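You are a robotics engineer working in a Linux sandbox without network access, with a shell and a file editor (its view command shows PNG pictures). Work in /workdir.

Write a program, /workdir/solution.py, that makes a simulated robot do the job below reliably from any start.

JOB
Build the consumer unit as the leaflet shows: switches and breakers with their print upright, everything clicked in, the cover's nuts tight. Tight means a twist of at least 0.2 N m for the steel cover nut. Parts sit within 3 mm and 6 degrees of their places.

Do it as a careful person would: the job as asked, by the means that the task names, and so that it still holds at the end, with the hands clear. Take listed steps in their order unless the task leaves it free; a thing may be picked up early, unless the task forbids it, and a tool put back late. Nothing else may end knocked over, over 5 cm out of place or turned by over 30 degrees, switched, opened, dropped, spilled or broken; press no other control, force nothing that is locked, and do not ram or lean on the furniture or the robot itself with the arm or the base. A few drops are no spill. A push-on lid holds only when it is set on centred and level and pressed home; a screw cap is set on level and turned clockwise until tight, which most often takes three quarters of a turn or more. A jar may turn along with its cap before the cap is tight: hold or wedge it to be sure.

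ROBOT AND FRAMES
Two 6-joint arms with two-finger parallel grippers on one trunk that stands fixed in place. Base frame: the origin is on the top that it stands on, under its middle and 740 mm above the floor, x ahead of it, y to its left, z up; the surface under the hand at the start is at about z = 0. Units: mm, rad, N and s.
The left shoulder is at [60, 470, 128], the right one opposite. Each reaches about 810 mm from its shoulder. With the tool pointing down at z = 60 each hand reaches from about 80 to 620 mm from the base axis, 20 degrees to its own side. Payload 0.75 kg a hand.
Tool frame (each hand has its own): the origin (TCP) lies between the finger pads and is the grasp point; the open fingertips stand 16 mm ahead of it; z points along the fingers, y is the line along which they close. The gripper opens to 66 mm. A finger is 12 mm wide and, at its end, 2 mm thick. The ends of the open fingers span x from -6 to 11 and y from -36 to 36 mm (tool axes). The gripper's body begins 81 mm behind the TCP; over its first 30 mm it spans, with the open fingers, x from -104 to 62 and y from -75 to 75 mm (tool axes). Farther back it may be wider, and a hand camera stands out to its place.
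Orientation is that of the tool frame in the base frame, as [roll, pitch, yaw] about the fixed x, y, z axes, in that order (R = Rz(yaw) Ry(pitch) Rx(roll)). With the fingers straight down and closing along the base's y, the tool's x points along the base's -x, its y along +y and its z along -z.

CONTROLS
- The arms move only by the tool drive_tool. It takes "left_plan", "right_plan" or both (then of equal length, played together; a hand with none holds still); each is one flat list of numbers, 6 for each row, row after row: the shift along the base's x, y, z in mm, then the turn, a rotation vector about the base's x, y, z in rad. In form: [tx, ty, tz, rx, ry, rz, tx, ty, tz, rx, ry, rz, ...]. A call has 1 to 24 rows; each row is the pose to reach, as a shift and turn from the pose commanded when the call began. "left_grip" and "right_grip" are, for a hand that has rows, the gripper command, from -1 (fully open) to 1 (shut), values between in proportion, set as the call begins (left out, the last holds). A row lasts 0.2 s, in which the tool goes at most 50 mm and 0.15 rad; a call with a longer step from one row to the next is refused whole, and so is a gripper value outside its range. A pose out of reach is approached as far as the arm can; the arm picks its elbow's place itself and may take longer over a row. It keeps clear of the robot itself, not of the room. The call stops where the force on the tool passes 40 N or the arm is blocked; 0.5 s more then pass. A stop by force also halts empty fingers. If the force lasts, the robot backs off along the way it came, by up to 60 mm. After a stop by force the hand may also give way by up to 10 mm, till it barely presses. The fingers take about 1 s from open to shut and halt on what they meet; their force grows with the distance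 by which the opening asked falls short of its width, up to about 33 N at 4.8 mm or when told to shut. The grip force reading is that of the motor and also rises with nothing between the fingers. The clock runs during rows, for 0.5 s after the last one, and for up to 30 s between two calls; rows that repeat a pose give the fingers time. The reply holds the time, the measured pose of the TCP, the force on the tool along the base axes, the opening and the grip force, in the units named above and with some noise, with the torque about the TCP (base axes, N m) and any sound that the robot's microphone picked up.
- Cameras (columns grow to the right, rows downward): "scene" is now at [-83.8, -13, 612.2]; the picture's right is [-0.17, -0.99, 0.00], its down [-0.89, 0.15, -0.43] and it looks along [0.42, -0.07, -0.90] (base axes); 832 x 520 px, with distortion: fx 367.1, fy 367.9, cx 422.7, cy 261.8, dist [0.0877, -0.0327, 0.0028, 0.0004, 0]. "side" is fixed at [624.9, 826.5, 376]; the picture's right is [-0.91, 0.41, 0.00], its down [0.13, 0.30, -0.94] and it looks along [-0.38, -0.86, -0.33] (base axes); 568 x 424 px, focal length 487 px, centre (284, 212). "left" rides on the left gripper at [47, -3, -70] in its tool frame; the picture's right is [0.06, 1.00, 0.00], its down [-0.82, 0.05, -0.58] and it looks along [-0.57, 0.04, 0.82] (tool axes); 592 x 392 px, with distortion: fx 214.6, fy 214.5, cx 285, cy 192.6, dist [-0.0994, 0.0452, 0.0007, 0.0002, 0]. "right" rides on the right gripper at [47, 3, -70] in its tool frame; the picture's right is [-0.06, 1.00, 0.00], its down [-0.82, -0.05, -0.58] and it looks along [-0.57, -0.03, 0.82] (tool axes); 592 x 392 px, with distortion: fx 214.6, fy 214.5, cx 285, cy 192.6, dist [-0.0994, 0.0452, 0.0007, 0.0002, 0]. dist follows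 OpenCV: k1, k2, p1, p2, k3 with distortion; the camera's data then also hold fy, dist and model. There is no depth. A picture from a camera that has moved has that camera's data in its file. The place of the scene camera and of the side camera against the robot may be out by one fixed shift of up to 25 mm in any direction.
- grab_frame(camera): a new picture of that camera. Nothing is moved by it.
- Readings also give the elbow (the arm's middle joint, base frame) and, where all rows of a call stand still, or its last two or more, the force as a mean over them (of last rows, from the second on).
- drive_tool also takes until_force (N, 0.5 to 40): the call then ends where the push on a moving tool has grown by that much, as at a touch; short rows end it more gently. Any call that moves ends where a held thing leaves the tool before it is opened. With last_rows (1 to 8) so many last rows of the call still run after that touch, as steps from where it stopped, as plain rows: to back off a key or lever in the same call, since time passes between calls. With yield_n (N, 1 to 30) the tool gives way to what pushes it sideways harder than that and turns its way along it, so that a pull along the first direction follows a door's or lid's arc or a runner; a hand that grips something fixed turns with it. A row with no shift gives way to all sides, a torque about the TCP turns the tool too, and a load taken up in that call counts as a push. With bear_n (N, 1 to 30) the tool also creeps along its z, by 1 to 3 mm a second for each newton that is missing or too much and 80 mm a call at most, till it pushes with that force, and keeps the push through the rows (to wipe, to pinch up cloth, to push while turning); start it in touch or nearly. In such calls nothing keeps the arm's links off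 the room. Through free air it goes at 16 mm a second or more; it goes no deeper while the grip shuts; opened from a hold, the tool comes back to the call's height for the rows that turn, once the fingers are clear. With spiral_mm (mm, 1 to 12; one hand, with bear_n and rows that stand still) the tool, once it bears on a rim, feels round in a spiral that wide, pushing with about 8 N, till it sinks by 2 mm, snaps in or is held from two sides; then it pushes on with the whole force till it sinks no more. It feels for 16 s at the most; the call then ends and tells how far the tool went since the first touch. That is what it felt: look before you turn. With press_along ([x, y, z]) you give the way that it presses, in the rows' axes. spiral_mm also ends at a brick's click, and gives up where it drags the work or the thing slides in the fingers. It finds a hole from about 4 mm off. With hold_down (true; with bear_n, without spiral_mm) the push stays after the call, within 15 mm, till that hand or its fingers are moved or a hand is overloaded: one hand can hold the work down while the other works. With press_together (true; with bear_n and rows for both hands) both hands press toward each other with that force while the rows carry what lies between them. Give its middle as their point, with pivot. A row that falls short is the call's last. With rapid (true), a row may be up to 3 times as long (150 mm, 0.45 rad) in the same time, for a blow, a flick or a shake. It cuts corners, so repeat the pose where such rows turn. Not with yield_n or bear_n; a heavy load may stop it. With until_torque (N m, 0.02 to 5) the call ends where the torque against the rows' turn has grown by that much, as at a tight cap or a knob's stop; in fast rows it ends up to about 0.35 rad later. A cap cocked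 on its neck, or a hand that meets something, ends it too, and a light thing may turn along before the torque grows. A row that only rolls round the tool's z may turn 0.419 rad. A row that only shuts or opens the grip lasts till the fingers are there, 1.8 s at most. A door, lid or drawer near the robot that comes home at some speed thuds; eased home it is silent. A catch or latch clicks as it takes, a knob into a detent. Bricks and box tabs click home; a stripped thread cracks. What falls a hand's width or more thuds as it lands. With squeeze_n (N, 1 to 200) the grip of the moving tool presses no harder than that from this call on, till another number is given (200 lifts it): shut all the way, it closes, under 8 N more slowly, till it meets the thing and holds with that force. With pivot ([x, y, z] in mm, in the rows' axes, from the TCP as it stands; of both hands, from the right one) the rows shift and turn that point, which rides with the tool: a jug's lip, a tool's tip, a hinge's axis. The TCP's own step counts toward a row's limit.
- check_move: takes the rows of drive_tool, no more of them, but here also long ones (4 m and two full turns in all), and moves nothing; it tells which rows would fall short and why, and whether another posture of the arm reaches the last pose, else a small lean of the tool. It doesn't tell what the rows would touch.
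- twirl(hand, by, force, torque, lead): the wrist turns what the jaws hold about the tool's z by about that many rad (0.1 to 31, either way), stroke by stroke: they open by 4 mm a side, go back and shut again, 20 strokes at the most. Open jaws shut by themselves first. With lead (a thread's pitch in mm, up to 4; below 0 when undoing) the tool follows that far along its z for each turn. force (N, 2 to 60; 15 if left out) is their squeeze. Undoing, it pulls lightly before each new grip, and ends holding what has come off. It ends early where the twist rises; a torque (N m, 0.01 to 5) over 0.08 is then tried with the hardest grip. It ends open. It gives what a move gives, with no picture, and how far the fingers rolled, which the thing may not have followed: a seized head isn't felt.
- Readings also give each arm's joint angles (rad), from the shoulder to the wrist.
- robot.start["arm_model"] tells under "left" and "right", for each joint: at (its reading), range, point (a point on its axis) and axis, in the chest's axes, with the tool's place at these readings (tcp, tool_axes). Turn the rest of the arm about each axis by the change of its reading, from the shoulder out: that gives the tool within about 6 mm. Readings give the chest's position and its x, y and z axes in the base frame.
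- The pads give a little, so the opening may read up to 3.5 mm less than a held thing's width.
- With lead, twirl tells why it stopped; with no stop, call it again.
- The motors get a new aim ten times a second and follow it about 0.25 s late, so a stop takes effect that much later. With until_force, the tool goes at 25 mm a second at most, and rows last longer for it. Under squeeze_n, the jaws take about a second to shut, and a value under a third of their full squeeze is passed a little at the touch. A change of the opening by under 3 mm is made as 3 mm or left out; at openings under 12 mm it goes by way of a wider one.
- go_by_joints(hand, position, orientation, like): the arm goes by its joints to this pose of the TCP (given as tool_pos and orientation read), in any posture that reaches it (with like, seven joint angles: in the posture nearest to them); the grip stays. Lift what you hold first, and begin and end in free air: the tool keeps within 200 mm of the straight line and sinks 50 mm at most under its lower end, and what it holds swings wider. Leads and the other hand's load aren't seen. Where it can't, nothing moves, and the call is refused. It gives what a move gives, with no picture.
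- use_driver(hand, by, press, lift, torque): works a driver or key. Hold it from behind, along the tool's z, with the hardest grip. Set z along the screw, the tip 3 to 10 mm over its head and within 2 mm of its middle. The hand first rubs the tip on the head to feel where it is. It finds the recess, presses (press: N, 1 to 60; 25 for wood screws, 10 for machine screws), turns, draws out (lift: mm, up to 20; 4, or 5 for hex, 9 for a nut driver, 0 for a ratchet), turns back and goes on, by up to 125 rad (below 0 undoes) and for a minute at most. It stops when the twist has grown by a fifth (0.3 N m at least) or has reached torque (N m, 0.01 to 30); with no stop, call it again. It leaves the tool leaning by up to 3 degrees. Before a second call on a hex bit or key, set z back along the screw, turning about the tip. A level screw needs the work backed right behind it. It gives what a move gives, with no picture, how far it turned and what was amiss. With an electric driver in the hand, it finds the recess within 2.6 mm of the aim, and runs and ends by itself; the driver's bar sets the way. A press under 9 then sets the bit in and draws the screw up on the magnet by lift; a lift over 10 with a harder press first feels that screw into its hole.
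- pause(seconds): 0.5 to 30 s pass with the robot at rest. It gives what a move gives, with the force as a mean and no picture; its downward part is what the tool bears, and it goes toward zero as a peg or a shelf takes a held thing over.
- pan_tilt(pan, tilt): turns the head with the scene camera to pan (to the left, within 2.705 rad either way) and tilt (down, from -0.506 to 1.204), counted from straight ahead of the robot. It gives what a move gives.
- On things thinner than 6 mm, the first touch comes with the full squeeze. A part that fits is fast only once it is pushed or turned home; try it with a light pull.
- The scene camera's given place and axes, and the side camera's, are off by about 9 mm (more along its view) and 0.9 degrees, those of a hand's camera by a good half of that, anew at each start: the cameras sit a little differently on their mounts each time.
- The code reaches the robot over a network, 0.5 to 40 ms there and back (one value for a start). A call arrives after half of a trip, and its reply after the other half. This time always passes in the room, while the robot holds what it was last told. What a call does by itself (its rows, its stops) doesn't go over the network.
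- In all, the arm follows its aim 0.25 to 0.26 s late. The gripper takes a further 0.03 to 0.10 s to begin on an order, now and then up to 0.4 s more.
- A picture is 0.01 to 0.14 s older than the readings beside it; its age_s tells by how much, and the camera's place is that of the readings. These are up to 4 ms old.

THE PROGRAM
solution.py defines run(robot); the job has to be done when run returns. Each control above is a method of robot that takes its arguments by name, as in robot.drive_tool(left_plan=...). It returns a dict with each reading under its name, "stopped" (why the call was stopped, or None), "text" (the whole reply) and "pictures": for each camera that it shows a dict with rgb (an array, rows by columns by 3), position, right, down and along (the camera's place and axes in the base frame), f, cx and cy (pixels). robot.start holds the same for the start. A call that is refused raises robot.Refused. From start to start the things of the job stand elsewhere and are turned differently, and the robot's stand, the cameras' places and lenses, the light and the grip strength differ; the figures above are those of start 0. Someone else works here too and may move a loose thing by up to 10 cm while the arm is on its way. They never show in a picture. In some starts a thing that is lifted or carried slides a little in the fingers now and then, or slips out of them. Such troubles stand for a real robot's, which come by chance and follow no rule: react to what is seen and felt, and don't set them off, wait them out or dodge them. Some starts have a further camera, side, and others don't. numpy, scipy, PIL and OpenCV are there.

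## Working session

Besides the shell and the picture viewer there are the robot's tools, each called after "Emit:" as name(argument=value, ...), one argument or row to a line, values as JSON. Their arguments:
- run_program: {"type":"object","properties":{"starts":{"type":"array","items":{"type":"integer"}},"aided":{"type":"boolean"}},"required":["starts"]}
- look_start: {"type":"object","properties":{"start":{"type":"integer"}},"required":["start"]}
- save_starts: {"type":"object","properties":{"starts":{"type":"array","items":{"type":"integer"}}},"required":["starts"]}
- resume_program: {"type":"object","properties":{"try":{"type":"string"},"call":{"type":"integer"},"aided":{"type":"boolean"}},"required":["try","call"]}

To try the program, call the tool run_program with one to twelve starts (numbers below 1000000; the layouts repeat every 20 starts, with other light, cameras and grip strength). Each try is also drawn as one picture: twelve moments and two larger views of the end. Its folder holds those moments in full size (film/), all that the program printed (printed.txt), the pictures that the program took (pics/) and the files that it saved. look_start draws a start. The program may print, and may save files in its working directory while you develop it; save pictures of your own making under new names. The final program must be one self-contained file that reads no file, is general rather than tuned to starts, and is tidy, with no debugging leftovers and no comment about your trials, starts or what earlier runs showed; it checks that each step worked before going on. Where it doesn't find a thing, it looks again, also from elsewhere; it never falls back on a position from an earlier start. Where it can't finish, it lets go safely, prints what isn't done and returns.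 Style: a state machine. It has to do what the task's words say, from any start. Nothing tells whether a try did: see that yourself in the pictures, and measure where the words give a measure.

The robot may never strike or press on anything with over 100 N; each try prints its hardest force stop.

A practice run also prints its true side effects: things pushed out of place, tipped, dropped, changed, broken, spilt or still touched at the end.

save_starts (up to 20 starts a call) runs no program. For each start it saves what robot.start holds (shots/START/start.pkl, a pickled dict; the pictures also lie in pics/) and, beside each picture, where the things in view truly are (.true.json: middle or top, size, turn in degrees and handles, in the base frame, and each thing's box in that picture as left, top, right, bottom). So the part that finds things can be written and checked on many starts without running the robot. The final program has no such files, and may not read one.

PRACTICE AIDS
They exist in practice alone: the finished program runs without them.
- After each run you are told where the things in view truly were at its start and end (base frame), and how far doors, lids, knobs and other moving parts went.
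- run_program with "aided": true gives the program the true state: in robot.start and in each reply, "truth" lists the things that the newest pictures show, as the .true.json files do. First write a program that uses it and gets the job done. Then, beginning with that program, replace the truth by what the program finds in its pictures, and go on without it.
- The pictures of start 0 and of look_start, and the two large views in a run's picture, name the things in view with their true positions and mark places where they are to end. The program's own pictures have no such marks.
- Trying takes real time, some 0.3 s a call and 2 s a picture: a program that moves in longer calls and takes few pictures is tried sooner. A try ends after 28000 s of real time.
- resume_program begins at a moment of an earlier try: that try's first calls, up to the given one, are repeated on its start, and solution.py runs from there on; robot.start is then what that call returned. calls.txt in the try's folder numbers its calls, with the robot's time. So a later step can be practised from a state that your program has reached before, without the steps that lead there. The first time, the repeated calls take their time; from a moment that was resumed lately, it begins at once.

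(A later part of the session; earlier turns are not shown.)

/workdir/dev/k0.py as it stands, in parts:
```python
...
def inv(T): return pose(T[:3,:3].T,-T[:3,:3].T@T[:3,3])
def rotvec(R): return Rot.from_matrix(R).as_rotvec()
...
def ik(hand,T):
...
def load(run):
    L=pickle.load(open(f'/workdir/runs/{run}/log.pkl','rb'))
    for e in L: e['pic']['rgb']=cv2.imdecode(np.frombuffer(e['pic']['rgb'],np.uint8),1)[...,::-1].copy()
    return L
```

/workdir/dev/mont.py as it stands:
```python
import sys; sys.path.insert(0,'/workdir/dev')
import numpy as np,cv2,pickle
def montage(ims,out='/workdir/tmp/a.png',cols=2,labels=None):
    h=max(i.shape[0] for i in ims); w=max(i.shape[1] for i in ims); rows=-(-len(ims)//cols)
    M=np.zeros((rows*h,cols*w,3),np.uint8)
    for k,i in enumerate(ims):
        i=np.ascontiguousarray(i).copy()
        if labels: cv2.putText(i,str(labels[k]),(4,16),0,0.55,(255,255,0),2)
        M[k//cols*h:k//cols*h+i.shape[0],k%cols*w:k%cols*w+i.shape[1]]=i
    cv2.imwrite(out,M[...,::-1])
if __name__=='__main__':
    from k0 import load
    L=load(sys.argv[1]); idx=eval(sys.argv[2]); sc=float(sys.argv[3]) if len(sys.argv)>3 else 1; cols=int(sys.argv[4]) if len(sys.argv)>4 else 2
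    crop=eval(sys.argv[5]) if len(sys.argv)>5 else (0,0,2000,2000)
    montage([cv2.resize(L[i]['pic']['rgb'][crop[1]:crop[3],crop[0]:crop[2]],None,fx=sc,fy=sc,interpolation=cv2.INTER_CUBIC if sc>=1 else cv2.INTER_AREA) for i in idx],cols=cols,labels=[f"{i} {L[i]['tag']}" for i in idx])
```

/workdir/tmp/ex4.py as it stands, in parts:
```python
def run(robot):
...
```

```bash
cd /workdir
cat > tmp/t.py <<'EOF'
import sys; sys.path.insert(0,'dev')
from k0 import *
np.set_printoptions(precision=1,suppress=True,linewidth=200)
for n in (3,):
    R=pickle.load(open(f'runs/006_start{n}/rec.pkl','rb')); q0=None
    for i,(tag,h,C,M,r) in enumerate(R):
        q=np.delete(r[h+'_joint angles'],2); qc=ik(h,C)
        if q0 is None: q0=q; C0=C
        print(tag,C[:3,3]-C0[:3,3],M[:3,3]-C0[:3,3],np.degrees(rotvec(M[:3,:3]@C0[:3,:3].T)),(1000*(q-q0)).round().astype(int),(1000*(qc-q)).round().astype(int))
EOF
python3 tmp/t.py
```

```text
jump [0. 0. 0.] [ -3.1  -2.9 -12.6] [-1.7  1.4 -0.2] [0 0 0 0 0 0] [ -1 -14 -12   4 -10  -7]
step2 [0. 0. 4.] [-2.1 -1.5 -7.5] [-1.3  1.1 -0.1] [  0   2 -20   0  10   0] [ -1 -14  -9   3  -6  -4]
step2 [0. 0. 8.] [-2.  -1.7 -4.9] [-1.3  1.1 -0. ] [  0   2 -29   0  19   0] [ -1 -12 -18   3   0   0]
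step2 [ 0.  0. 12.] [-1.6 -1.2  0.1] [-1.2  0.8  0.2] [  0   6 -52   0  35   0] [ -1 -13 -13   2  -1   3]
step2 [ 0.  0. 16.] [-1.6 -1.3  4.6] [-1.2  0.8  0.2] [  0   9 -73  -1  52   4] [ -1 -13 -11   3  -2   3]
step2 [ 0.  0. 12.] [-0.6 -0.1  1.8] [-1.   0.8  0. ] [  0  11 -64  -1  38   4] [ -1 -18  -1   3  -4  -1]
step2 [0. 0. 8.] [-0.5 -0.1 -4.3] [-1.2  1.  -0.2] [  0  11 -45  -1  23   4] [ -1 -21  -2   4  -4  -4]
step2 [0. 0. 4.] [ -0.5  -0.3 -10.6] [-1.4  1.1 -0.3] [  0  11 -26  -1   7   4] [ -1 -23  -3   4  -3  -8]
step2 [0. 0. 0.] [ -0.1   0.1 -13.3] [-1.3  1.  -0.4] [  0  11 -17  -1  -3   2] [ -1 -25   5   5  -7  -9]
step2 [ 0.  0. -4.] [  0.1  -0.1 -19.6] [-1.5  1.  -0.3] [  0  11   4  -1 -21  -3] [ -1 -27   0   5  -4  -7]
step2 [ 0.  0. -8.] [ -0.3  -0.6 -25. ] [-1.6  1.1 -0.3] [  0  13  20   0 -33  -7] [ -1 -30  -1   5  -6  -7]
step2 [  0.   0. -12.] [  0.1  -0.5 -27.6] [-1.6  1.1 -0.3] [  0  13  30   0 -44  -9] [ -1 -31   5   6  -8  -8]
step2 [  0.   0. -16.] [  0.3  -0.4 -31.6] [-1.6  1.1 -0.2] [  0  13  42   0 -58 -12] [ -1 -31   7   6  -8  -8]
step2 [  0.   0. -12.] [ -0.1  -1.  -32.3] [-1.7  1.2 -0.2] [  0  11  44   0 -56 -12] [ -1 -29  -9   6   4  -5]
step2 [ 0.  0. -8.] [ -1.4  -2.4 -30.5] [-2.1  1.4 -0.1] [  0  11  37   0 -40 -14] [ -1 -28 -18   5   1   0]
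step2 [ 0.  0. -4.] [ -1.3  -2.1 -24.4] [-2.   1.3  0.2] [  0  11  20   0 -24 -14] [ -1 -27 -16   4  -1   4]
step2 [0. 0. 0.] [ -1.2  -1.7 -19.6] [-1.9  1.2  0.2] [  0  11   4   0 -10 -10] [ -1 -25 -16   4   0   3]
step2 [0. 0. 4.] [ -1.3  -1.6 -14.4] [-1.7  1.2  0.2] [  0  11 -14   0   3  -7] [ -1 -23 -15   3   1   3]
step2 [0. 0. 8.] [ -1.4  -2.  -10.6] [-1.7  1.2  0.2] [  0   9 -24   0  16  -5] [ -1 -19 -23   3   3   5]
step0 [2.5 0.  8. ] [-0.8 -0.8 -3.7] [-1.3  0.8  0.4] [  0   9 -47   0  28  -5] [ -4  -9 -16   3  -1   3]
step0 [5. 0. 8.] [ 0.2  0.1 -5.1] [-1.4  0.8  0.4] [  0  18 -57   0  31  -5] [ -8  -9 -23   4   4   1]
step0 [7.5 0.  8. ] [ 2.9 -0.4 -4.5] [-1.3  0.8  0.2] [ -5  27 -71   0  37  -5] [ -6  -8 -26   5   6  -1]
step0 [10.  0.  8.] [ 6.5 -0.8 -3.9] [-1.4  0.8  0.1] [-10  39 -97   0  51  -5] [ -5 -10 -18   5   0  -2]
step0 [7.5 0.  8. ] [ 7.2 -0.  -4.5] [-1.2  0.7  0. ] [-10  39 -96   0  45  -5] [ -1 -20  -1   5  -2  -1]
step0 [5. 0. 8.] [ 6.6 -0.7 -9.3] [-1.6  1.1 -0. ] [-10  39 -82   0  40  -5] [  2 -30   2   4  -5   1]
step0 [2.5 0.  8. ] [  6.1  -1.4 -12.9] [-1.8  1.3 -0.1] [-10  39 -69   0  35  -5] [  6 -39   6   3  -8   3]
step0 [0. 0. 8.] [  3.9  -2.1 -14.7] [-2.   1.5 -0.1] [ -7  30 -48   0  24  -5] [  6 -40   1   3  -5   5]
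step0 [-2.5  0.   8. ] [  0.7  -1.5 -14.7] [-1.9  1.4 -0.1] [ -2  23 -34   0  17  -2] [  5 -42   3   2  -6   4]
step0 [-5.  0.  8.] [ -1.1  -1.  -14.6] [-1.9  1.4 -0.1] [  0  18 -24  -1  12   0] [  7 -45   8   2  -8   4]
step0 [-7.5  0.   8. ] [ -3.2  -1.4 -14.1] [-1.9  1.4 -0.1] [ 4  7 -8 -1  5  2] [  6 -43   7   1  -8   4]
step0 [-10.   0.   8.] [ -6.9  -1.3 -14. ] [-1.9  1.4 -0.1] [ 9 -3  9 -3 -3  5] [  5 -41   5   3  -7   4]
step0 [-7.5  0.   8. ] [ -7.5  -1.8 -13.8] [-2.1  1.5 -0.1] [ 9 -5  9 -3  2  5] [  1 -31 -10   3  -5   1]
step0 [-5.  0.  8.] [ -7.5  -1.8 -13.6] [-2.1  1.5 -0. ] [ 9 -5  9 -3  2  5] [ -2 -22 -25   4   2  -1]
step0 [-2.5  0.   8. ] [-6.7 -0.4 -7.3] [-1.6  1.1  0.1] [  9  -5 -10  -3   9   5] [ -6 -14 -21   5   2  -3]
step0 [0. 0. 8.] [-4.5 -0.2 -3.5] [-1.3  1.   0. ] [  7   0 -29  -3  19   5] [ -8 -10 -18   6   0  -5]
step0 [2.5 0.  8. ] [-1.7 -1.1 -3.6] [-1.4  1.  -0.1] [  2   6 -40  -3  24   5] [ -6  -6 -23   6   3  -7]
step0 [5. 0. 8.] [ 1.5 -1.  -4.2] [-1.4  1.  -0.1] [ -3  18 -61  -3  35   4] [ -5  -9 -19   7   0  -8]
step1 [5.  2.5 8. ] [ 2.6 -0.1 -4.4] [-1.4  0.8 -0.2] [ -3  25 -69  -3  37   4] [ -2  -5 -31   6   6  -3]
step1 [5. 5. 8.] [ 4.5  2.1 -4.5] [-1.3  0.8 -0. ] [ -3  41 -99  -3  47   4] [  1  -9 -22   5   4   2]
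step1 [5.  7.5 8. ] [ 5.5  3.6 -5.1] [-1.3  0.8 -0.1] [  -3   53 -118   -3   56    5] [  4  -9 -25   4   4   6]
step1 [ 5. 10.  8.] [ 6.5  5.  -4.1] [-1.3  0.8 -0.2] [  -2   60 -136   -3   63   11] [  6  -3 -30   3   6   6]
step1 [5.  7.5 8. ] [ 6.5  5.5 -6.2] [-1.3  1.  -0.2] [  -2   63 -134   -3   59   11] [  3 -19  -9   4   1   0]
step1 [5. 5. 8.] [  5.8   4.6 -11.7] [-1.7  1.2 -0.3] [  -2   63 -116   -3   52   11] [  0 -31  -5   5  -1  -5]
step1 [5.  2.5 8. ] [  4.8   3.7 -15.9] [-2.   1.5 -0.3] [  -2   62 -103   -3   45   11] [ -3 -42   3   6  -2 -10]
step1 [5. 0. 8.] [  3.    1.7 -15. ] [-2.1  1.6 -0.2] [ -2  46 -76  -3  37   5] [ -6 -37  -4   7  -2  -9]
step1 [ 5.  -2.5  8. ] [  3.8  -0.5 -14.1] [-2.1  1.5 -0.1] [ -5  39 -68  -1  35   0] [ -6 -41   8   6  -8  -9]
step1 [ 5. -5.  8.] [  3.4  -3.3 -14.5] [-2.1  1.5 -0.1] [ -9  27 -45  -1  26  -5] [ -5 -40   4   7  -6  -9]
step1 [ 5.  -7.5  8. ] [  2.9  -5.4 -14.5] [-2.1  1.5 -0.1] [-10  16 -24   0  17 -10] [ -7 -39   1   7  -4  -9]
step1 [  5. -10.   8.] [  3.6  -8.9 -14.2] [-2.   1.4 -0.2] [-16   4  -3   2   9 -17] [ -4 -37  -2   6  -3  -6]
step1 [ 5.  -7.5  8. ] [  3.4  -8.9 -12.3] [-2.   1.4 -0. ] [-16   2  -8   2  14 -17] [ -1 -25 -15   5  -1  -2]
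step1 [ 5. -5.  8.] [ 4.4 -8.  -8.5] [-1.6  1.1 -0. ] [-16   2 -19   2  16 -17] [  2 -15 -22   4   4   3]
step1 [ 5.  -2.5  8. ] [ 6.  -6.1 -3.8] [-1.3  0.8 -0.1] [-16   9 -43   2  26 -14] [  5 -11 -17   3   1   5]
step1 [5. 0. 8.] [ 6.7 -3.4 -4.1] [-1.3  0.8 -0.1] [-12  23 -69   2  37  -7] [  4 -14 -11   2  -2   3]
step1 [5.  2.5 8. ] [ 6.1 -0.7 -3.9] [-1.2  0.8 -0.1] [ -9  32 -85   0  42  -2] [  4 -12 -15   3   1   3]
step1 [5. 5. 8.] [ 7.1  1.3 -3.5] [-1.3  1.  -0.1] [  -9   48 -113    0   56    2] [  7 -16  -8   2  -5   4]
```

```bash
mkdir -p /workdir/src && cd /workdir
cat > src/a_geometry.py <<'EOF'
"""Builds the consumer unit that the leaflet shows.

The parts are found by fitting solid models to the edges in the pictures; the same fits calibrate
the soft arms while they work. A planner strings picks, hand-overs and set-downs together until a
hand holds a part the way it goes in, and a state machine carries that out and checks each step.
Lengths are in mm, angles in rad, poses are 4 x 4 matrices.
"""
import itertools
import math
from math import pi, radians

import cv2
import numpy as np
from numpy.linalg import norm
from scipy.spatial import ConvexHull
from scipy.spatial.transform import Rotation

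cv2.setNumThreads(1)


# ---------------------------------------------------------------- poses

UP = np.array([0.0, 0.0, 1.0])


def rot_x(a):
    c, s = math.cos(a), math.sin(a)
    return np.array([[1, 0, 0], [0, c, -s], [0, s, c]])


def rot_y(a):
    c, s = math.cos(a), math.sin(a)
    return np.array([[c, 0, s], [0, 1, 0], [-s, 0, c]])


def rot_z(a):
    c, s = math.cos(a), math.sin(a)
    return np.array([[c, -s, 0], [s, c, 0], [0, 0, 1]])


def rot(vector):
    return cv2.Rodrigues(np.asarray(vector, float))[0]


def turn_of(R):
    """The rotation vector of a rotation matrix."""
    v = np.array([R[2, 1] - R[1, 2], R[0, 2] - R[2, 0], R[1, 0] - R[0, 1]]) / 2
    s, c = norm(v), (R[0, 0] + R[1, 1] + R[2, 2] - 1) / 2
    if c < -0.9:
        return Rotation.from_matrix(R[:3, :3]).as_rotvec()
    return v * (math.atan2(s, c) / s) if s > 1e-9 else v


def pose(R=None, p=(0, 0, 0)):
    T = np.eye(4)
    if R is not None:
        T[:3, :3] = R
    T[:3, 3] = p
    return T


def inverse(T):
    return pose(T[:3, :3].T, -T[:3, :3].T @ T[:3, 3])


def apply(T, points):
    return np.asarray(points, float) @ T[:3, :3].T + T[:3, 3]


def shifted(T, by):
    return pose(T[:3, :3], T[:3, 3] + by)


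def nudged(T, step):
    """T shifted by step[:3] and turned about its own origin by step[3:], in the outer axes."""
    return pose(rot(step[3:]) @ T[:3, :3], T[:3, 3] + step[:3])


def difference(A, B):
    """The step that nudges B into A."""
    return np.concatenate([A[:3, 3] - B[:3, 3], turn_of(A[:3, :3] @ B[:3, :3].T)])


def blend(A, B, share):
    return nudged(A, difference(B, A) * share)


def skew(v):
    return np.array([[0, -v[2], v[1]], [v[2], 0, -v[0]], [-v[1], v[0], 0]])


def unit(v):
    return v / (norm(v, axis=-1, keepdims=True) + 1e-12)


def wrapped(a):
    return (a + pi) % (2 * pi) - pi


def heading(v):
    return math.atan2(v[1], v[0])


def rot_between(a, b):
    """The shortest rotation that takes the direction a to b."""
    axis = np.cross(a, b)
    return rot(unit(axis) * math.atan2(norm(axis), np.dot(a, b)))
EOF
cat > tmp/t.py <<'EOF'
import sys; sys.path.insert(0,'dev')
from k0 import *
from mont import montage
L=load('005_start13')
out=[]
for i,z in ((11,13),(9,13)):
    p=L[i]['pic']
    R=np.array([p['right'],p['down'],p['along']])
    u,v=np.meshgrid(np.arange(-170,170,.25),np.arange(110,-110,-.25))
    P=np.stack([412+v,-82-u,z+0*u],-1)
    q=(P-p['position'])@R.T
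    K=np.array([[p['f'],0,p['cx']],[0,p['fy'],p['cy']],[0,0,1]])
    uv,_=cv2.projectPoints(q.reshape(-1,3),np.zeros(3),np.zeros(3),K,p['dist'])
    uv=uv.reshape(*u.shape,2).astype(np.float32)
    im=cv2.remap(p['rgb'],uv[...,0],uv[...,1],cv2.INTER_CUBIC)
    for x in range(0,im.shape[1],80): im[:8,x]=255;im[-8:,x]=255
    out.append(im)
montage(out[:1],cols=1)
EOF
python3 tmp/t.py
```

```text
(no output)
```

View /workdir/tmp/a.png

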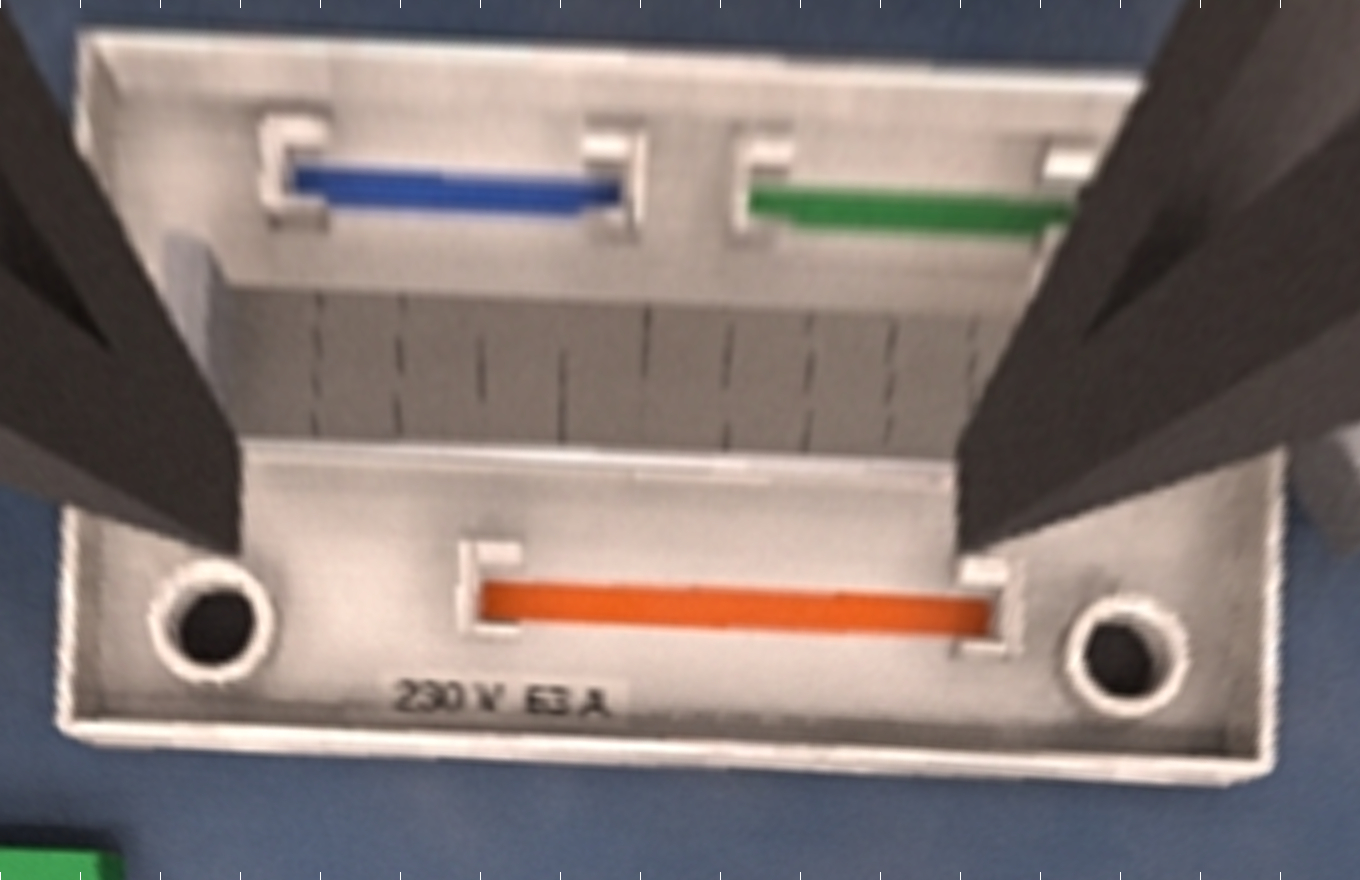

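```bash
cd /workdir && cat > src/b_solids.py <<'EOF'


# ---------------------------------------------------------------- solid models

# A material's look under white light: the logs of red and of blue over green, how far these may
# stray, and the range of its brightest channel.
MATERIALS = {
    'white': (0.00, 0.00, 0.07, 85, 255),
    'grey': (-0.04, 0.08, 0.07, 60, 215),
    'rail': (-0.02, 0.04, 0.08, 55, 190),
    'black': (0.00, 0.02, 0.12, 0, 85),
    'steel': (0.00, 0.00, 0.12, 20, 255),
    'brass': (0.20, -0.60, 0.30, 40, 255),
    'copper': (0.45, -0.30, 0.30, 30, 255),
    'orange': (0.80, -0.65, 0.25, 90, 255),
    'red': (1.10, 0.00, 0.30, 70, 255),
    'yellow': (0.18, -1.30, 0.35, 110, 255),
    'green': (-0.80, -0.55, 0.22, 45, 230),
    'blue': (-0.55, 0.62, 0.17, 70, 255),
    'mat': (-0.30, 0.32, 0.09, 45, 175),
    'wood': (0.18, -0.35, 0.11, 70, 240),
    'robot': (0.00, 0.00, 0.12, 0, 120),
}
MATERIAL = {name: i for i, name in enumerate(MATERIALS)}
LOOKS = np.array(list(MATERIALS.values()), np.float32)
NOTHING = -1


def box(x, y, z, material):
    return np.array(list(itertools.product(x, y, z)), float), material


def slab(x, profile, material):
    """A convex profile in y and z, drawn out along x."""
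    return np.array([(a, y, z) for a in x for y, z in profile], float), material


def lathe(x, y, profile, material, sides=20):
    """A convex profile of radius and z, turned about the upright through x, y."""
    angles = np.arange(sides) * 2 * pi / sides
    wider = 1 + (pi / sides) ** 2 / 3
    return np.array([(x + r * wider * math.cos(a), y + r * wider * math.sin(a), z)
                     for r, z in profile for a in angles]), material


def ring(x, y, profile, material, sides=16):
    angles = np.arange(sides + 1) * 2 * pi / sides
    wider = 1 + (pi / sides) ** 2 / 3
    return [(np.array([(x + r * wider * math.cos(a), y + r * wider * math.sin(a), z)
                       for r, z in profile for a in angles[i:i + 2]]), material) for i in range(sides)]


def facets(corners):
    """The planes, the edges and the triangles of a convex solid."""
    hull = ConvexHull(corners)
    planes, of_triangle = [], []
    for equation in hull.equations:
        same = [i for i, p in enumerate(planes) if np.abs(p - equation).max() < 1e-5]
        of_triangle.append(same[0] if same else len(planes))
        if not same:
            planes.append(equation)
    edges = []
    for i, (triangle, neighbours) in enumerate(zip(hull.simplices, hull.neighbors)):
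        for k, j in enumerate(neighbours):
            if i < j and of_triangle[i] != of_triangle[j]:
                edges.append((corners[np.delete(triangle, k)], hull.equations[i, :3], hull.equations[j, :3]))
    return np.array(planes), edges, [(corners[t], e[:3]) for t, e in zip(hull.simplices, hull.equations)]


class Shape:
    """A union of convex solids, with points spread over its edges and faces."""

    def __init__(self, solids, pitch=1.2):
        planes, first, paint, edge_rows, face_rows = [], [], [], [], []
        draw = np.random.default_rng(0)
        for corners, material in solids:
            own, edges, triangles = facets(corners)
            first.append(len(paint))
            planes.append(own)
            paint += [MATERIAL[material]] * len(own)
            for (a, b), left, right in edges:
                n = max(1, round(norm(b - a) / pitch))
                edge_rows += [(*(a + (b - a) * (i + 0.5) / n), *((b - a) / n), *left, *right) for i in range(n)]
            for (a, b, c), normal in triangles:
                n = int(norm(np.cross(b - a, c - a)) / 2 / (2.5 * pitch) ** 2 + draw.random())
                face_rows += [(*p, *normal, MATERIAL[material])
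                              for p in draw.dirichlet((1, 1, 1), n) @ np.array([a, b, c])]
        self.solids = solids
        self.planes = np.vstack(planes).astype(np.float32)
        self.first, self.paint = np.array(first), np.array(paint)
        self.corners = np.vstack([corners for corners, _ in solids])
        self.low, self.high = self.corners.min(0), self.corners.max(0)
        self.middle, self.radius = (self.low + self.high) / 2, norm(self.high - self.low) / 2
        self.solid_middle = np.array([(c.min(0) + c.max(0)) / 2 for c, _ in solids])
        self.solid_radius = np.array([norm(c.max(0) - c.min(0)) / 2 for c, _ in solids])
        self.hull = self.corners[ConvexHull(self.corners).vertices]
        edge_rows, face_rows = np.array(edge_rows), np.array(face_rows)
        edge_rows = edge_rows[self.distance(edge_rows[:, :3]) > -0.05]
        face_rows = face_rows[self.distance(face_rows[:, :3] + 0.05 * face_rows[:, 3:6]) > 0]
        self.edge, self.run, self.left, self.right = np.split(edge_rows, 4, axis=1)
        self.sharp = (self.left * self.right).sum(1) < math.cos(radians(28))
        self.edge_lot = np.arange(len(self.edge)) * 0.6180339887 % 1
        self.face, self.face_normal = face_rows[:, :3], face_rows[:, 3:6]
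        self.face_paint, self.face_lot = face_rows[:, 6].astype(int), draw.random(len(face_rows))

    def distance(self, points):
        """Roughly how far points lie outside the shape; below zero inside."""
        heights = self.planes[:, :3] @ np.asarray(points, np.float32).T + self.planes[:, 3:]
        return np.maximum.reduceat(heights, self.first).min(0)

    def cast(self, eye, rays):
        """Where unit rays from the eye first meet the shape: the distance and the plane."""
        depth, plane = np.full(len(rays), np.inf, np.float32), np.zeros(len(rays), int)
        offset = self.solid_middle - eye
        along = rays @ offset.T
        near = ((offset ** 2).sum(1) - along ** 2 < self.solid_radius ** 2) & (along > -self.solid_radius)
        ends = np.append(self.first[1:], len(self.planes))
        heights = self.planes[:, :3] @ eye + self.planes[:, 3]
        for k in np.flatnonzero(near.any(0)):
            which, own = np.flatnonzero(near[:, k]), slice(self.first[k], ends[k])
            slope = self.planes[own, :3] @ rays[which].T + 1e-12
            at = -heights[own, None] / slope
            entering = np.where(slope < 0, at, -np.inf)
            enter, leave = entering.max(0), np.where(slope > 0, at, np.inf).min(0)
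            hit = (enter < leave) & (enter > 0) & (enter < depth[which])
            depth[which[hit]] = enter[hit]
            plane[which[hit]] = entering[:, hit].argmax(0) + self.first[k]
        return depth, plane


def cast(placed, rays):
    """Casts unit rays from a camera into shapes placed in its frame: distance, material, normal."""
    depth, paint = np.full(len(rays), np.inf, np.float32), np.full(len(rays), NOTHING)
    normal = np.zeros((len(rays), 3))
    for shape, T in placed:
        middle = apply(T, shape.middle)
        along = rays @ middle
        which = np.flatnonzero((middle @ middle - along ** 2 < shape.radius ** 2) & (along > -shape.radius))
        if len(which):
            reach, plane = shape.cast(-T[:3, :3].T @ T[:3, 3], rays[which] @ T[:3, :3])
            nearer = reach < depth[which]
            which, plane = which[nearer], plane[nearer]
            depth[which], paint[which] = reach[nearer], shape.paint[plane]
            normal[which] = shape.planes[plane, :3] @ T[:3, :3].T
    return depth, paint, normal
EOF
cat > src/d_vision.py <<'EOF'


# ---------------------------------------------------------------- fitting models to pictures

class Picture:
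    """A picture freed of its lens distortion and colour cast."""

    lens_maps = {}

    def __init__(self, shot, gains=(1, 1, 1)):
        self.height, self.width = shot['rgb'].shape[:2]
        self.f, self.centre = float(shot['f']), np.array([shot['cx'], shot['cy']], float)
        self.given = pose(np.array([shot['right'], shot['down'], shot['along']]).T, shot['position'])
        self.given[:3, :3] = Rotation.from_matrix(self.given[:3, :3]).as_matrix()
        lens = (self.f, shot.get('fy', self.f), *self.centre, *shot.get('dist', [0] * 5))
        if lens not in self.lens_maps:
            f, fy, cx, cy = lens[:4]
            u, v = cv2.initUndistortRectifyMap(
                np.array([[f, 0, cx], [0, fy, cy], [0, 0, 1]]), np.array(lens[4:], float), None,
                np.array([[f, 0, cx], [0, f, cy], [0, 0, 1]]), (self.width, self.height), cv2.CV_32FC1)
            self.lens_maps[lens] = u, v, (u > 2) & (v > 2) & (u < self.width - 3) & (v < self.height - 3)
        u, v, self.valid = self.lens_maps[lens]
        flat = cv2.remap(shot['rgb'].astype(np.float32), u, v, cv2.INTER_CUBIC, borderMode=cv2.BORDER_REPLICATE)
        self.rgb = np.maximum(cv2.GaussianBlur(flat, (0, 0), 0.6), 0) * np.float32(gains)

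    def project(self, points):
        return points[..., :2] / np.maximum(points[..., 2:], 1e-3) * self.f + self.centre

    def rays(self, pixels):
        flat = (np.asarray(pixels, float) - self.centre) / self.f
        return unit(np.concatenate([flat, np.ones_like(flat[..., :1])], -1))

    def shows(self, points, margin=3):
        u, v = np.moveaxis(self.project(points), -1, 0)
        within = (points[..., 2] > 15) & (u > margin) & (v > margin) & (u < self.width - 1 - margin) \
            & (v < self.height - 1 - margin)
        return within & self.valid[np.where(within, v, 0).astype(int), np.where(within, u, 0).astype(int)]

    def colours(self, pixels):
        pixels = np.asarray(pixels, np.float32)
        grid = pixels.reshape(len(pixels), -1, 2)
        found = cv2.remap(self.rgb, grid, None, cv2.INTER_LINEAR, borderMode=cv2.BORDER_REPLICATE)
        return found.reshape(*pixels.shape[:-1], 3)


def tints(rgb):
    logs = np.log(rgb + 15)
    return logs[..., 0] - logs[..., 1], logs[..., 2] - logs[..., 1], np.maximum(
        np.maximum(rgb[..., 0], rgb[..., 1]), rgb[..., 2])


def likeness(tint, material):
    """How well colours suit a material, from 0 to 1."""
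    red, blue, bright = tint
    want_red, want_blue, spread, dimmest, brightest = np.moveaxis(LOOKS[material], -1, 0)
    off = ((red - want_red) ** 2 + (blue - want_blue) ** 2) / (2.2 * spread) ** 2
    off = off + (np.maximum(np.maximum(dimmest - bright, bright - brightest), 0) / 20) ** 2
    return 1 / (1 + off ** 2)


class Outline:
    """The points of a shape's edges that a camera should see, and what lies on either side."""

    def __init__(self, picture, shape, T, others, spacing=3.0, most=450):
        eye = -T[:3, :3].T @ T[:3, 3]
        sight = eye - shape.edge
        left, right = (shape.left * sight).sum(1) > 0, (shape.right * sight).sum(1) > 0
        which = np.flatnonzero((left != right) | (left & shape.sharp))
        points = apply(T, shape.edge[which])
        step = picture.project(points + shape.run[which] @ T[:3, :3].T) - picture.project(points)
        share = norm(step, axis=1) * picture.shows(points) / spacing
        keep = shape.edge_lot[which] < share * min(1, 2.5 * most / (np.minimum(share, 1).sum() + 1))
        which, points = which[keep], points[keep]
        normal = unit(step[keep])[:, ::-1] * (1, -1)
        placed = [(shape, T), *others]
        keep = cast(placed, unit(points))[0] > norm(points, axis=1) - 0.4
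        which, points, normal = which[keep], points[keep], normal[keep]
        pixels = picture.project(points)
        depth, paint, facing = cast(placed, picture.rays(np.vstack([pixels - 0.7 * normal, pixels + 0.7 * normal])))
        depth, paint, facing = np.minimum(depth, 1e4).reshape(2, -1), paint.reshape(2, -1), facing.reshape(2, -1, 3)
        distance = norm(points, axis=1)
        broken = (depth.max(0) > distance + 2 + 5 * distance / picture.f) | ((facing[0] * facing[1]).sum(1) < 0.85)
        keep = ((paint[0] != paint[1]) | broken) & (paint != MATERIAL['robot']).all(0) \
            & (depth.min(0) > distance - 2 - 5 * distance / picture.f)
        self.points, self.run = shape.edge[which[keep]], shape.run[which[keep]]
        self.pixels, self.normal, self.paint = pixels[keep], normal[keep], paint[:, keep]
        self.weight = np.where(self.paint[0] != self.paint[1], 1.0, 0.35)

    def __len__(self):
        return len(self.points)

    def evidence(self, picture, reach):
        """How much it looks like the expected edge at each whole step across it, and the gradient."""
        steps = np.arange(-reach - 3, reach + 4)
        across = self.pixels[:, None] + steps[:, None] * self.normal[:, None]
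        aside = self.normal[:, None, ::-1] * (1, -1)
        colours = (picture.colours(across - aside) + picture.colours(across) + picture.colours(across + aside)) / 3
        gradient = norm(colours[:, 4:-2] - colours[:, 2:-4], axis=2) / 2
        tint = tints(colours)
        suits = []
        for side, part in ((0, np.s_[:, 1:-5]), (1, np.s_[:, 5:-1])):
            own, other, seen = self.paint[side][:, None], self.paint[1 - side][:, None], [t[part] for t in tint]
            suits.append(0.2 + 0.8 * np.where(own == NOTHING, 1 - 0.6 * likeness(seen, other), likeness(seen, own)))
        return gradient ** 2 / (gradient ** 2 + 7 ** 2) * suits[0] * suits[1], gradient

    def candidates(self, picture, reach, count=3):
        """The likeliest places of each edge point across the edge, and their scores."""
        score, gradient = self.evidence(picture, reach + 1)
        before, here, after = gradient[:, :-2], gradient[:, 1:-1], gradient[:, 2:]
        score = np.where((here >= before) & (here > after), score[:, 1:-1], 0)
        offset = np.arange(-reach, reach + 1) + np.clip(
            (after - before) / (2 * np.maximum(2 * here - before - after, 1e-3)), -0.5, 0.5)
        best = np.argsort(-score, axis=1)[:, :count]
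        return np.take_along_axis(offset, best, 1), np.take_along_axis(score, best, 1)

    def slopes(self, picture, T):
        """The points' offsets across their edges at the pose T, and how these change as T is nudged."""
        arm = self.points @ T[:3, :3].T
        points = arm + T[:3, 3]
        flat = points[:, :2] / points[:, 2:]
        by_shift = np.column_stack([self.normal, -(self.normal * flat).sum(1)]) * (picture.f / points[:, 2:])
        offset = ((flat * picture.f + picture.centre - self.pixels) * self.normal).sum(1)
        return offset, np.hstack([by_shift, np.cross(arm, by_shift)])


class Fit:
    """A shape's pose in a camera's frame, refined from a guess with the given covariance."""

    def __init__(self, picture, shape, guess, covariance, others=(), reaches=(8, 4, 3)):
        self.pose, self.information, self.match, self.support = guess, np.zeros((6, 6)), 0.0, 0.0
        self.pull = np.zeros(6)
        prior = np.linalg.inv(covariance)
        for reach in reaches:
            outline = self.outline = Outline(picture, shape, self.pose, others, 3.0 if reach < 6 else 4.0)
            if len(outline) < 8:
                self.match = 0.0
                return
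            places, scores = outline.candidates(picture, reach)
            trust = min(1.0, 60 / outline.weight.sum()) / 0.5 ** 2
            for width in np.geomspace(reach * 0.6, max(0.8, reach / 5), 5):
                offset, slopes = outline.slopes(picture, self.pose)
                miss = places - offset[:, None]
                belief = scores * np.exp(-0.5 * (miss / width) ** 2)
                weight = belief / (belief.sum(1, keepdims=True) + 0.08) * outline.weight[:, None] * trust
                self.information = slopes.T @ (slopes * weight.sum(1)[:, None])
                self.pull = slopes.T @ (weight * miss).sum(1)
                step = np.linalg.solve(self.information + prior, self.pull + prior @ difference(guess, self.pose))
                self.pose, self.pull = nudged(self.pose, step), self.pull - self.information @ step
            self.hits = np.minimum(1, (scores * np.exp(-0.5 * (miss / 1.0) ** 2)).max(1) / 0.35)
            self.support = float(self.hits @ outline.weight)
            self.match = self.support / outline.weight.sum()


def surface(picture, shape, T, others, most=200):
    """Points of a shape's faces that a camera should see: which they are, and their pixels."""
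    sight = -T[:3, :3].T @ T[:3, 3] - shape.face
    which = np.flatnonzero((shape.face_normal * unit(sight)).sum(1) > 0.2 + 0.8 * shape.face_lot ** 4)
    which = which[picture.shows(apply(T, shape.face[which]))]
    which = which[np.argsort(shape.face_lot[which])[:most]]
    points = apply(T, shape.face[which])
    keep = cast([(shape, T), *others], unit(points))[0] > norm(points, axis=1) - 0.4
    return which[keep], picture.project(points[keep])
EOF
cat > dev/mk.py <<'EOF'
"""loads the src parts as one namespace"""
import glob,sys,pickle,os,re
sys.path.insert(0,'/workdir/dev')
def source(upto='z'):
    return ''.join(open(f).read() for f in sorted(glob.glob('/workdir/src/*.py')) if os.path.basename(f)[0]<=upto)
def load_src(ns,upto='z'):
    for f in sorted(glob.glob('/workdir/src/*.py')):
        if os.path.basename(f)[0]<=upto: exec(compile(open(f).read(),f,'exec'),ns)
def load(run):
    import cv2,numpy as np
    L=pickle.load(open(f'/workdir/runs/{run}/log.pkl','rb'))
    for e in L: e['pic']['rgb']=cv2.imdecode(np.frombuffer(e['pic']['rgb'],np.uint8),1)[...,::-1].copy()
    return L
def overlay(pic,fits,sc=2,crop=None,pad=25):
    import cv2,numpy as np
    im=cv2.resize(np.clip(pic.rgb,0,255).astype(np.uint8),None,fx=sc,fy=sc,interpolation=cv2.INTER_CUBIC); allp=[]
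    for f in fits:
        o=f.outline
        if not len(o): continue
        px=pic.project(o.points@f.pose[:3,:3].T+f.pose[:3,3]); allp.append(px)
        hits=getattr(f,'hits',np.zeros(len(px)))
        if len(hits)!=len(px): hits=np.zeros(len(px))
        for p,hh,w in zip(px,hits,o.weight):
            c=((0,255,0) if w>.5 else (0,220,255)) if hh>.5 else (255,0,255)
            cv2.circle(im,tuple(np.round(((p+.5)*sc-.5)*8).astype(int)),7,c,-1,cv2.LINE_AA,3)
    if crop=='auto' and allp:
        a=np.vstack(allp); lo=np.maximum(a.min(0)-pad,0); hi=a.max(0)+pad; crop=(*lo,*hi)
    if crop is not None and crop!='auto': im=im[int(crop[1]*sc):int(crop[3]*sc),int(crop[0]*sc):int(crop[2]*sc)]
    return im
EOF
cat > dev/pm.py <<'EOF'
"""parametric models for measuring"""
def base_solids(p):
    F=p['floor']; S=[box((-140,140),(-80,80),(0,F),'white')]
    t=p['rimt']; H=p['rimh']
    for s in (-1,1):
        S+=[box((-140,140),(s*80,s*(80-t)),(0,H),'white'),box((s*140,s*(140-t)),(-80,80),(0,H),'white')]
        S+=[box((s*p['stop0'],s*p['stop1']),(-p['stopw'],p['stopw']),(F,p['stoph']),'grey')]
        S+=[lathe(s*p['postx'],0,[(p['postr'],F),(p['postr'],p['posth'])],'white'),lathe(s*p['postx'],0,[(p['studr'],p['posth']),(p['studr'],85)],'steel',12)]
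        S+=ring(s*p['holex'],p['holey'],[(p['holer'],F),(p['ringr'],F),(p['ringr'],p['ringh']),(p['holer'],p['ringh']-p['ringc']),(p['holer']+p['ringc'],p['ringh'])],'white')
        S+=[lathe(s*p['holex'],p['holey'],[(p['holer']+.2,F),(p['holer']+.2,F+.3)],'black',16)]
    S+=[box((-p['stop0'],p['stop0']),(-p['railw'],p['railw']),(F,p['railh']),'rail')]
    for x,y,l,m in ((p['busx'],p['busy'],62,'orange'),(-p['barx'],p['bary'],40,'blue'),(p['barx'],p['bary'],40,'green')):
        S+=[box((x-l,x+l),(y-p['stripw'],y+p['stripw']),(F,F+.3),m)]
        g=p['gap']; w=p['wall']; h=p['wallh']; c=p['wallc']
        for s in (-1,1):
            S+=[(np.array([(x+s*(l+g+a),y+b,z) for a,z in((0,F),(w,F),(w,h),(c,h),(0,h-p['walld'])) for b in (-6-g-w,6+g+w)]),'white')]
            for k in (-1,1):
                S+=[slab((x+s*(l+g),x+s*(l-p['walll'])),[(y+k*(6+g+a),z) for a,z in((0,F),(w,F),(w,h),(c,h),(0,h-p['walld']))],'white')]
    return S
BASE=dict(floor=4,rimt=3,rimh=14,stop0=99.5,stop1=106,stopw=17.5,stoph=34,postx=122,postr=8,posth=59,studr=3.5,holex=110,holey=-55,holer=10,ringr=14,ringh=10,ringc=1,
 railw=17.5,railh=12,busx=18,busy=-54,barx=55,bary=55,stripw=6,gap=.5,wall=3,wallh=12,wallc=1.5,walld=2,walll=10)
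EOF
cat > tmp/t.py <<'EOF'
import sys,time; sys.path.insert(0,'dev')
from mk import *; from mont import montage
load_src(globals()); exec(open('dev/pm.py').read())
np.set_printoptions(precision=2,suppress=True,linewidth=200)
t=time.time(); B=Shape(base_solids(BASE)); print(time.time()-t,len(B.edge),len(B.planes))
L=load('003_start4'); W=pose(rot_z(radians(-91)),[363,52,9]); ims=[]
for i in (1,2,9,13,14,15,16,19):
    pic=Picture(L[i]['pic']); G=inverse(pic.given)@W
    t=time.time(); f=Fit(pic,B,G,np.diag([30,30,30,.2,.2,.2])**2,reaches=(25,15,8,4,3))
    print(i,round(time.time()-t,2),len(f.outline),round(f.match,2),difference(W@inverse(f.pose),pic.given)*[1,1,1,57,57,57])
    ims.append(overlay(pic,[f],1.3,(0,0,600,290)))
montage(ims)
EOF
python3 tmp/t.py
```

```text
0.6391088962554932 13036 524
1 0.1 735 0.44 [-20.92   8.77   1.48  -2.39  -6.1    0.19]
2 0.08 774 0.64 [  6.47  -2.01 -12.11  -1.1   -2.16  -0.83]
9 0.09 766 0.66 [  8.13 -10.93  12.35   1.26   3.89   0.54]
13 0.1 702 0.4 [ -3.84  12.3  -10.57  -3.63  -0.46  -1.6 ]
14 0.1 725 0.49 [-13.68 -25.79  -0.79   3.85  -4.43   1.8 ]
15 0.09 761 0.6 [-2.3   5.61  1.08 -2.66 -1.21 -1.48]
16 0.09 713 0.56 [ 3.06 14.98 10.45 -4.99  2.72 -2.32]
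19 0.09 753 0.75 [-70.66  -6.42 -58.71   0.68  -5.66  -0.38]
```

View /workdir/tmp/a.png

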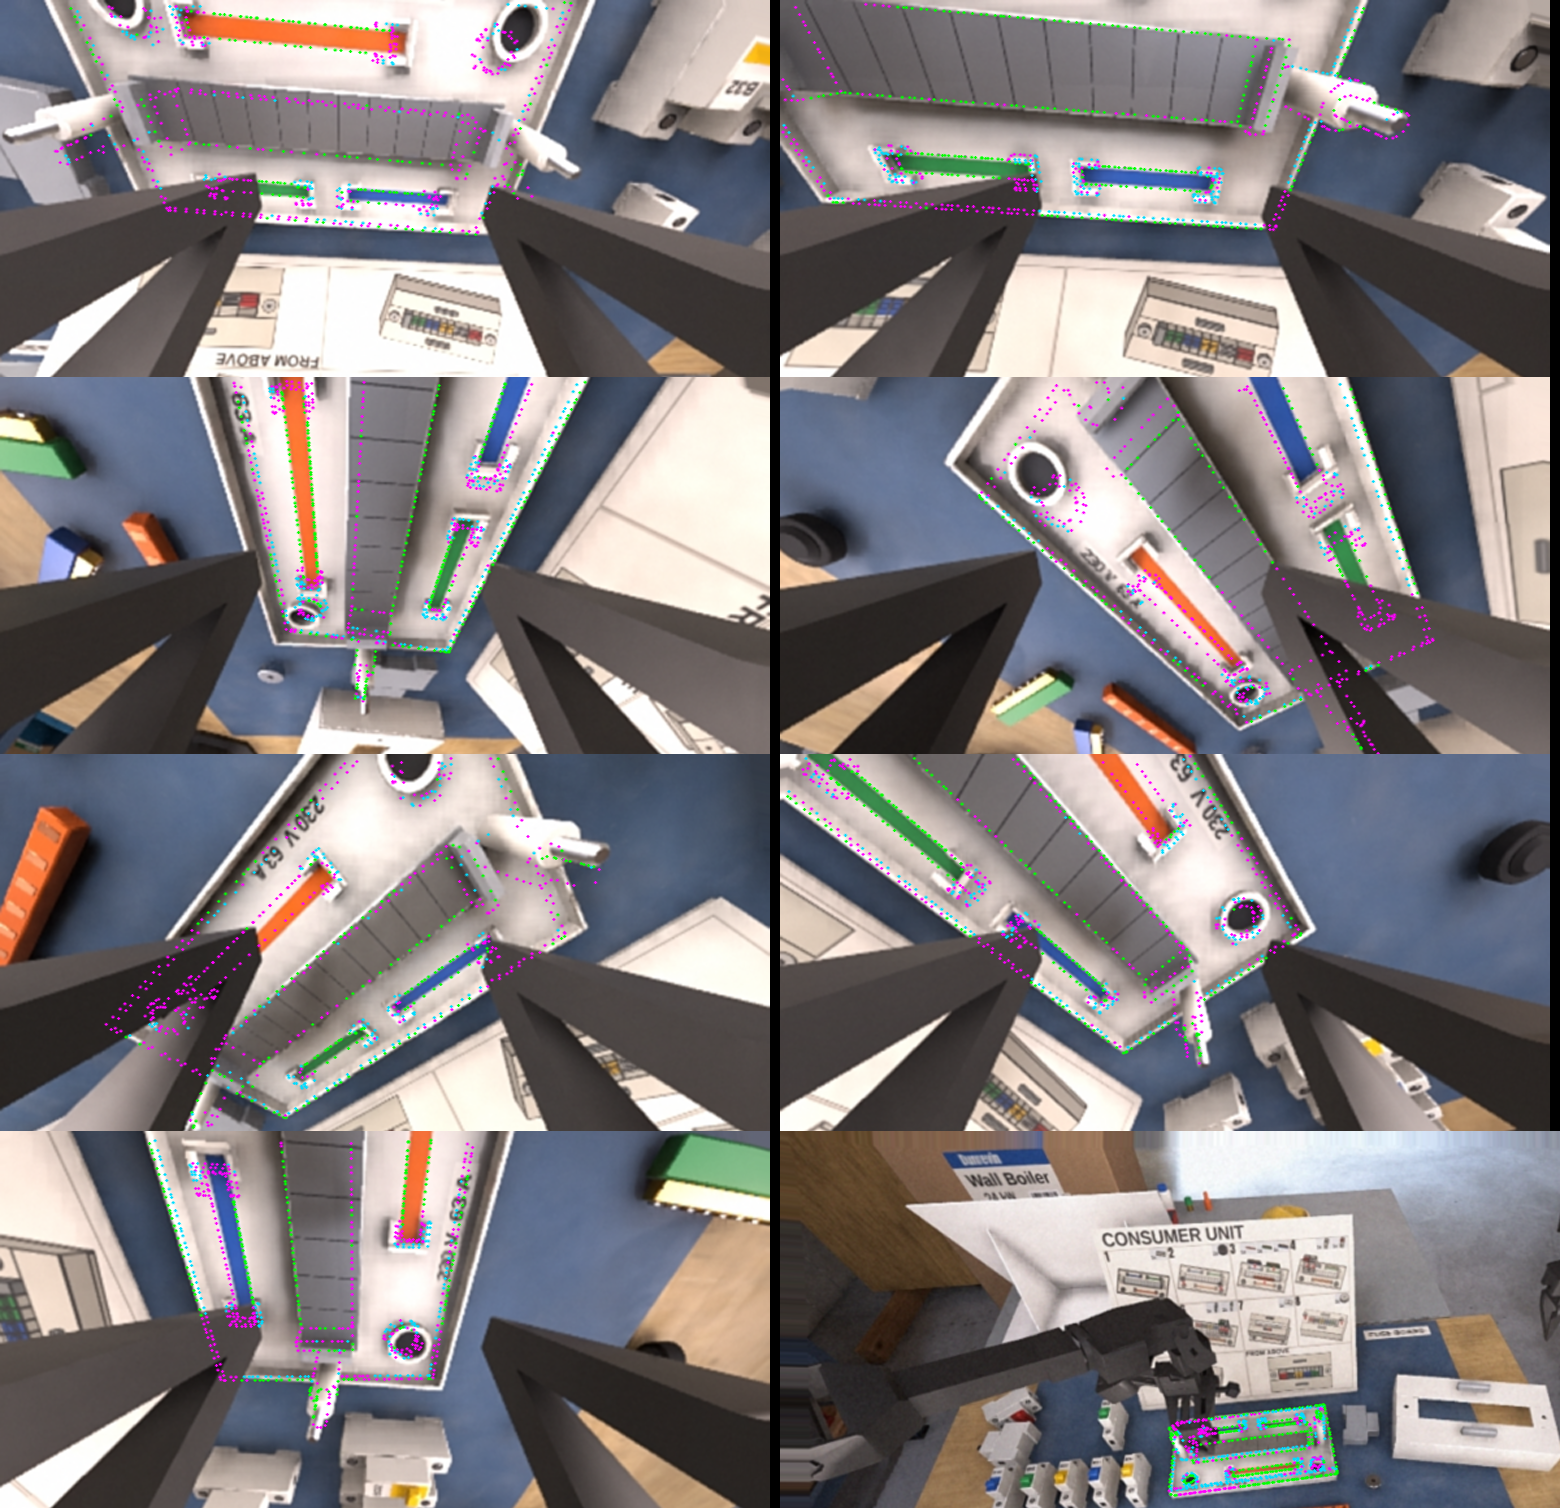

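```bash
cd /workdir && cat > tmp/t.py <<'EOF'
import sys,time; sys.path.insert(0,'dev')
from mk import *; from mont import montage
import cv2
L=load('003_start4'); M=load('004_start4')
def c(e,x,y,s=130): return cv2.resize(e['pic']['rgb'][y:y+s,x:x+s],(390,390),interpolation=cv2.INTER_CUBIC)
montage([c(L[6],380,50),c(L[5],260,20),c(L[5],385,0),c(L[7],30,10),c(L[14],330,40,160),c(L[13],130,10,160),c(L[17],190,170),c(L[10],340,50),c(L[11],230,150),c(M[9],50,0,150),c(M[15],360,50,170),c(L[4],440,0,150)],cols=4)
EOF
python3 tmp/t.py
```

```text
(no output)
```

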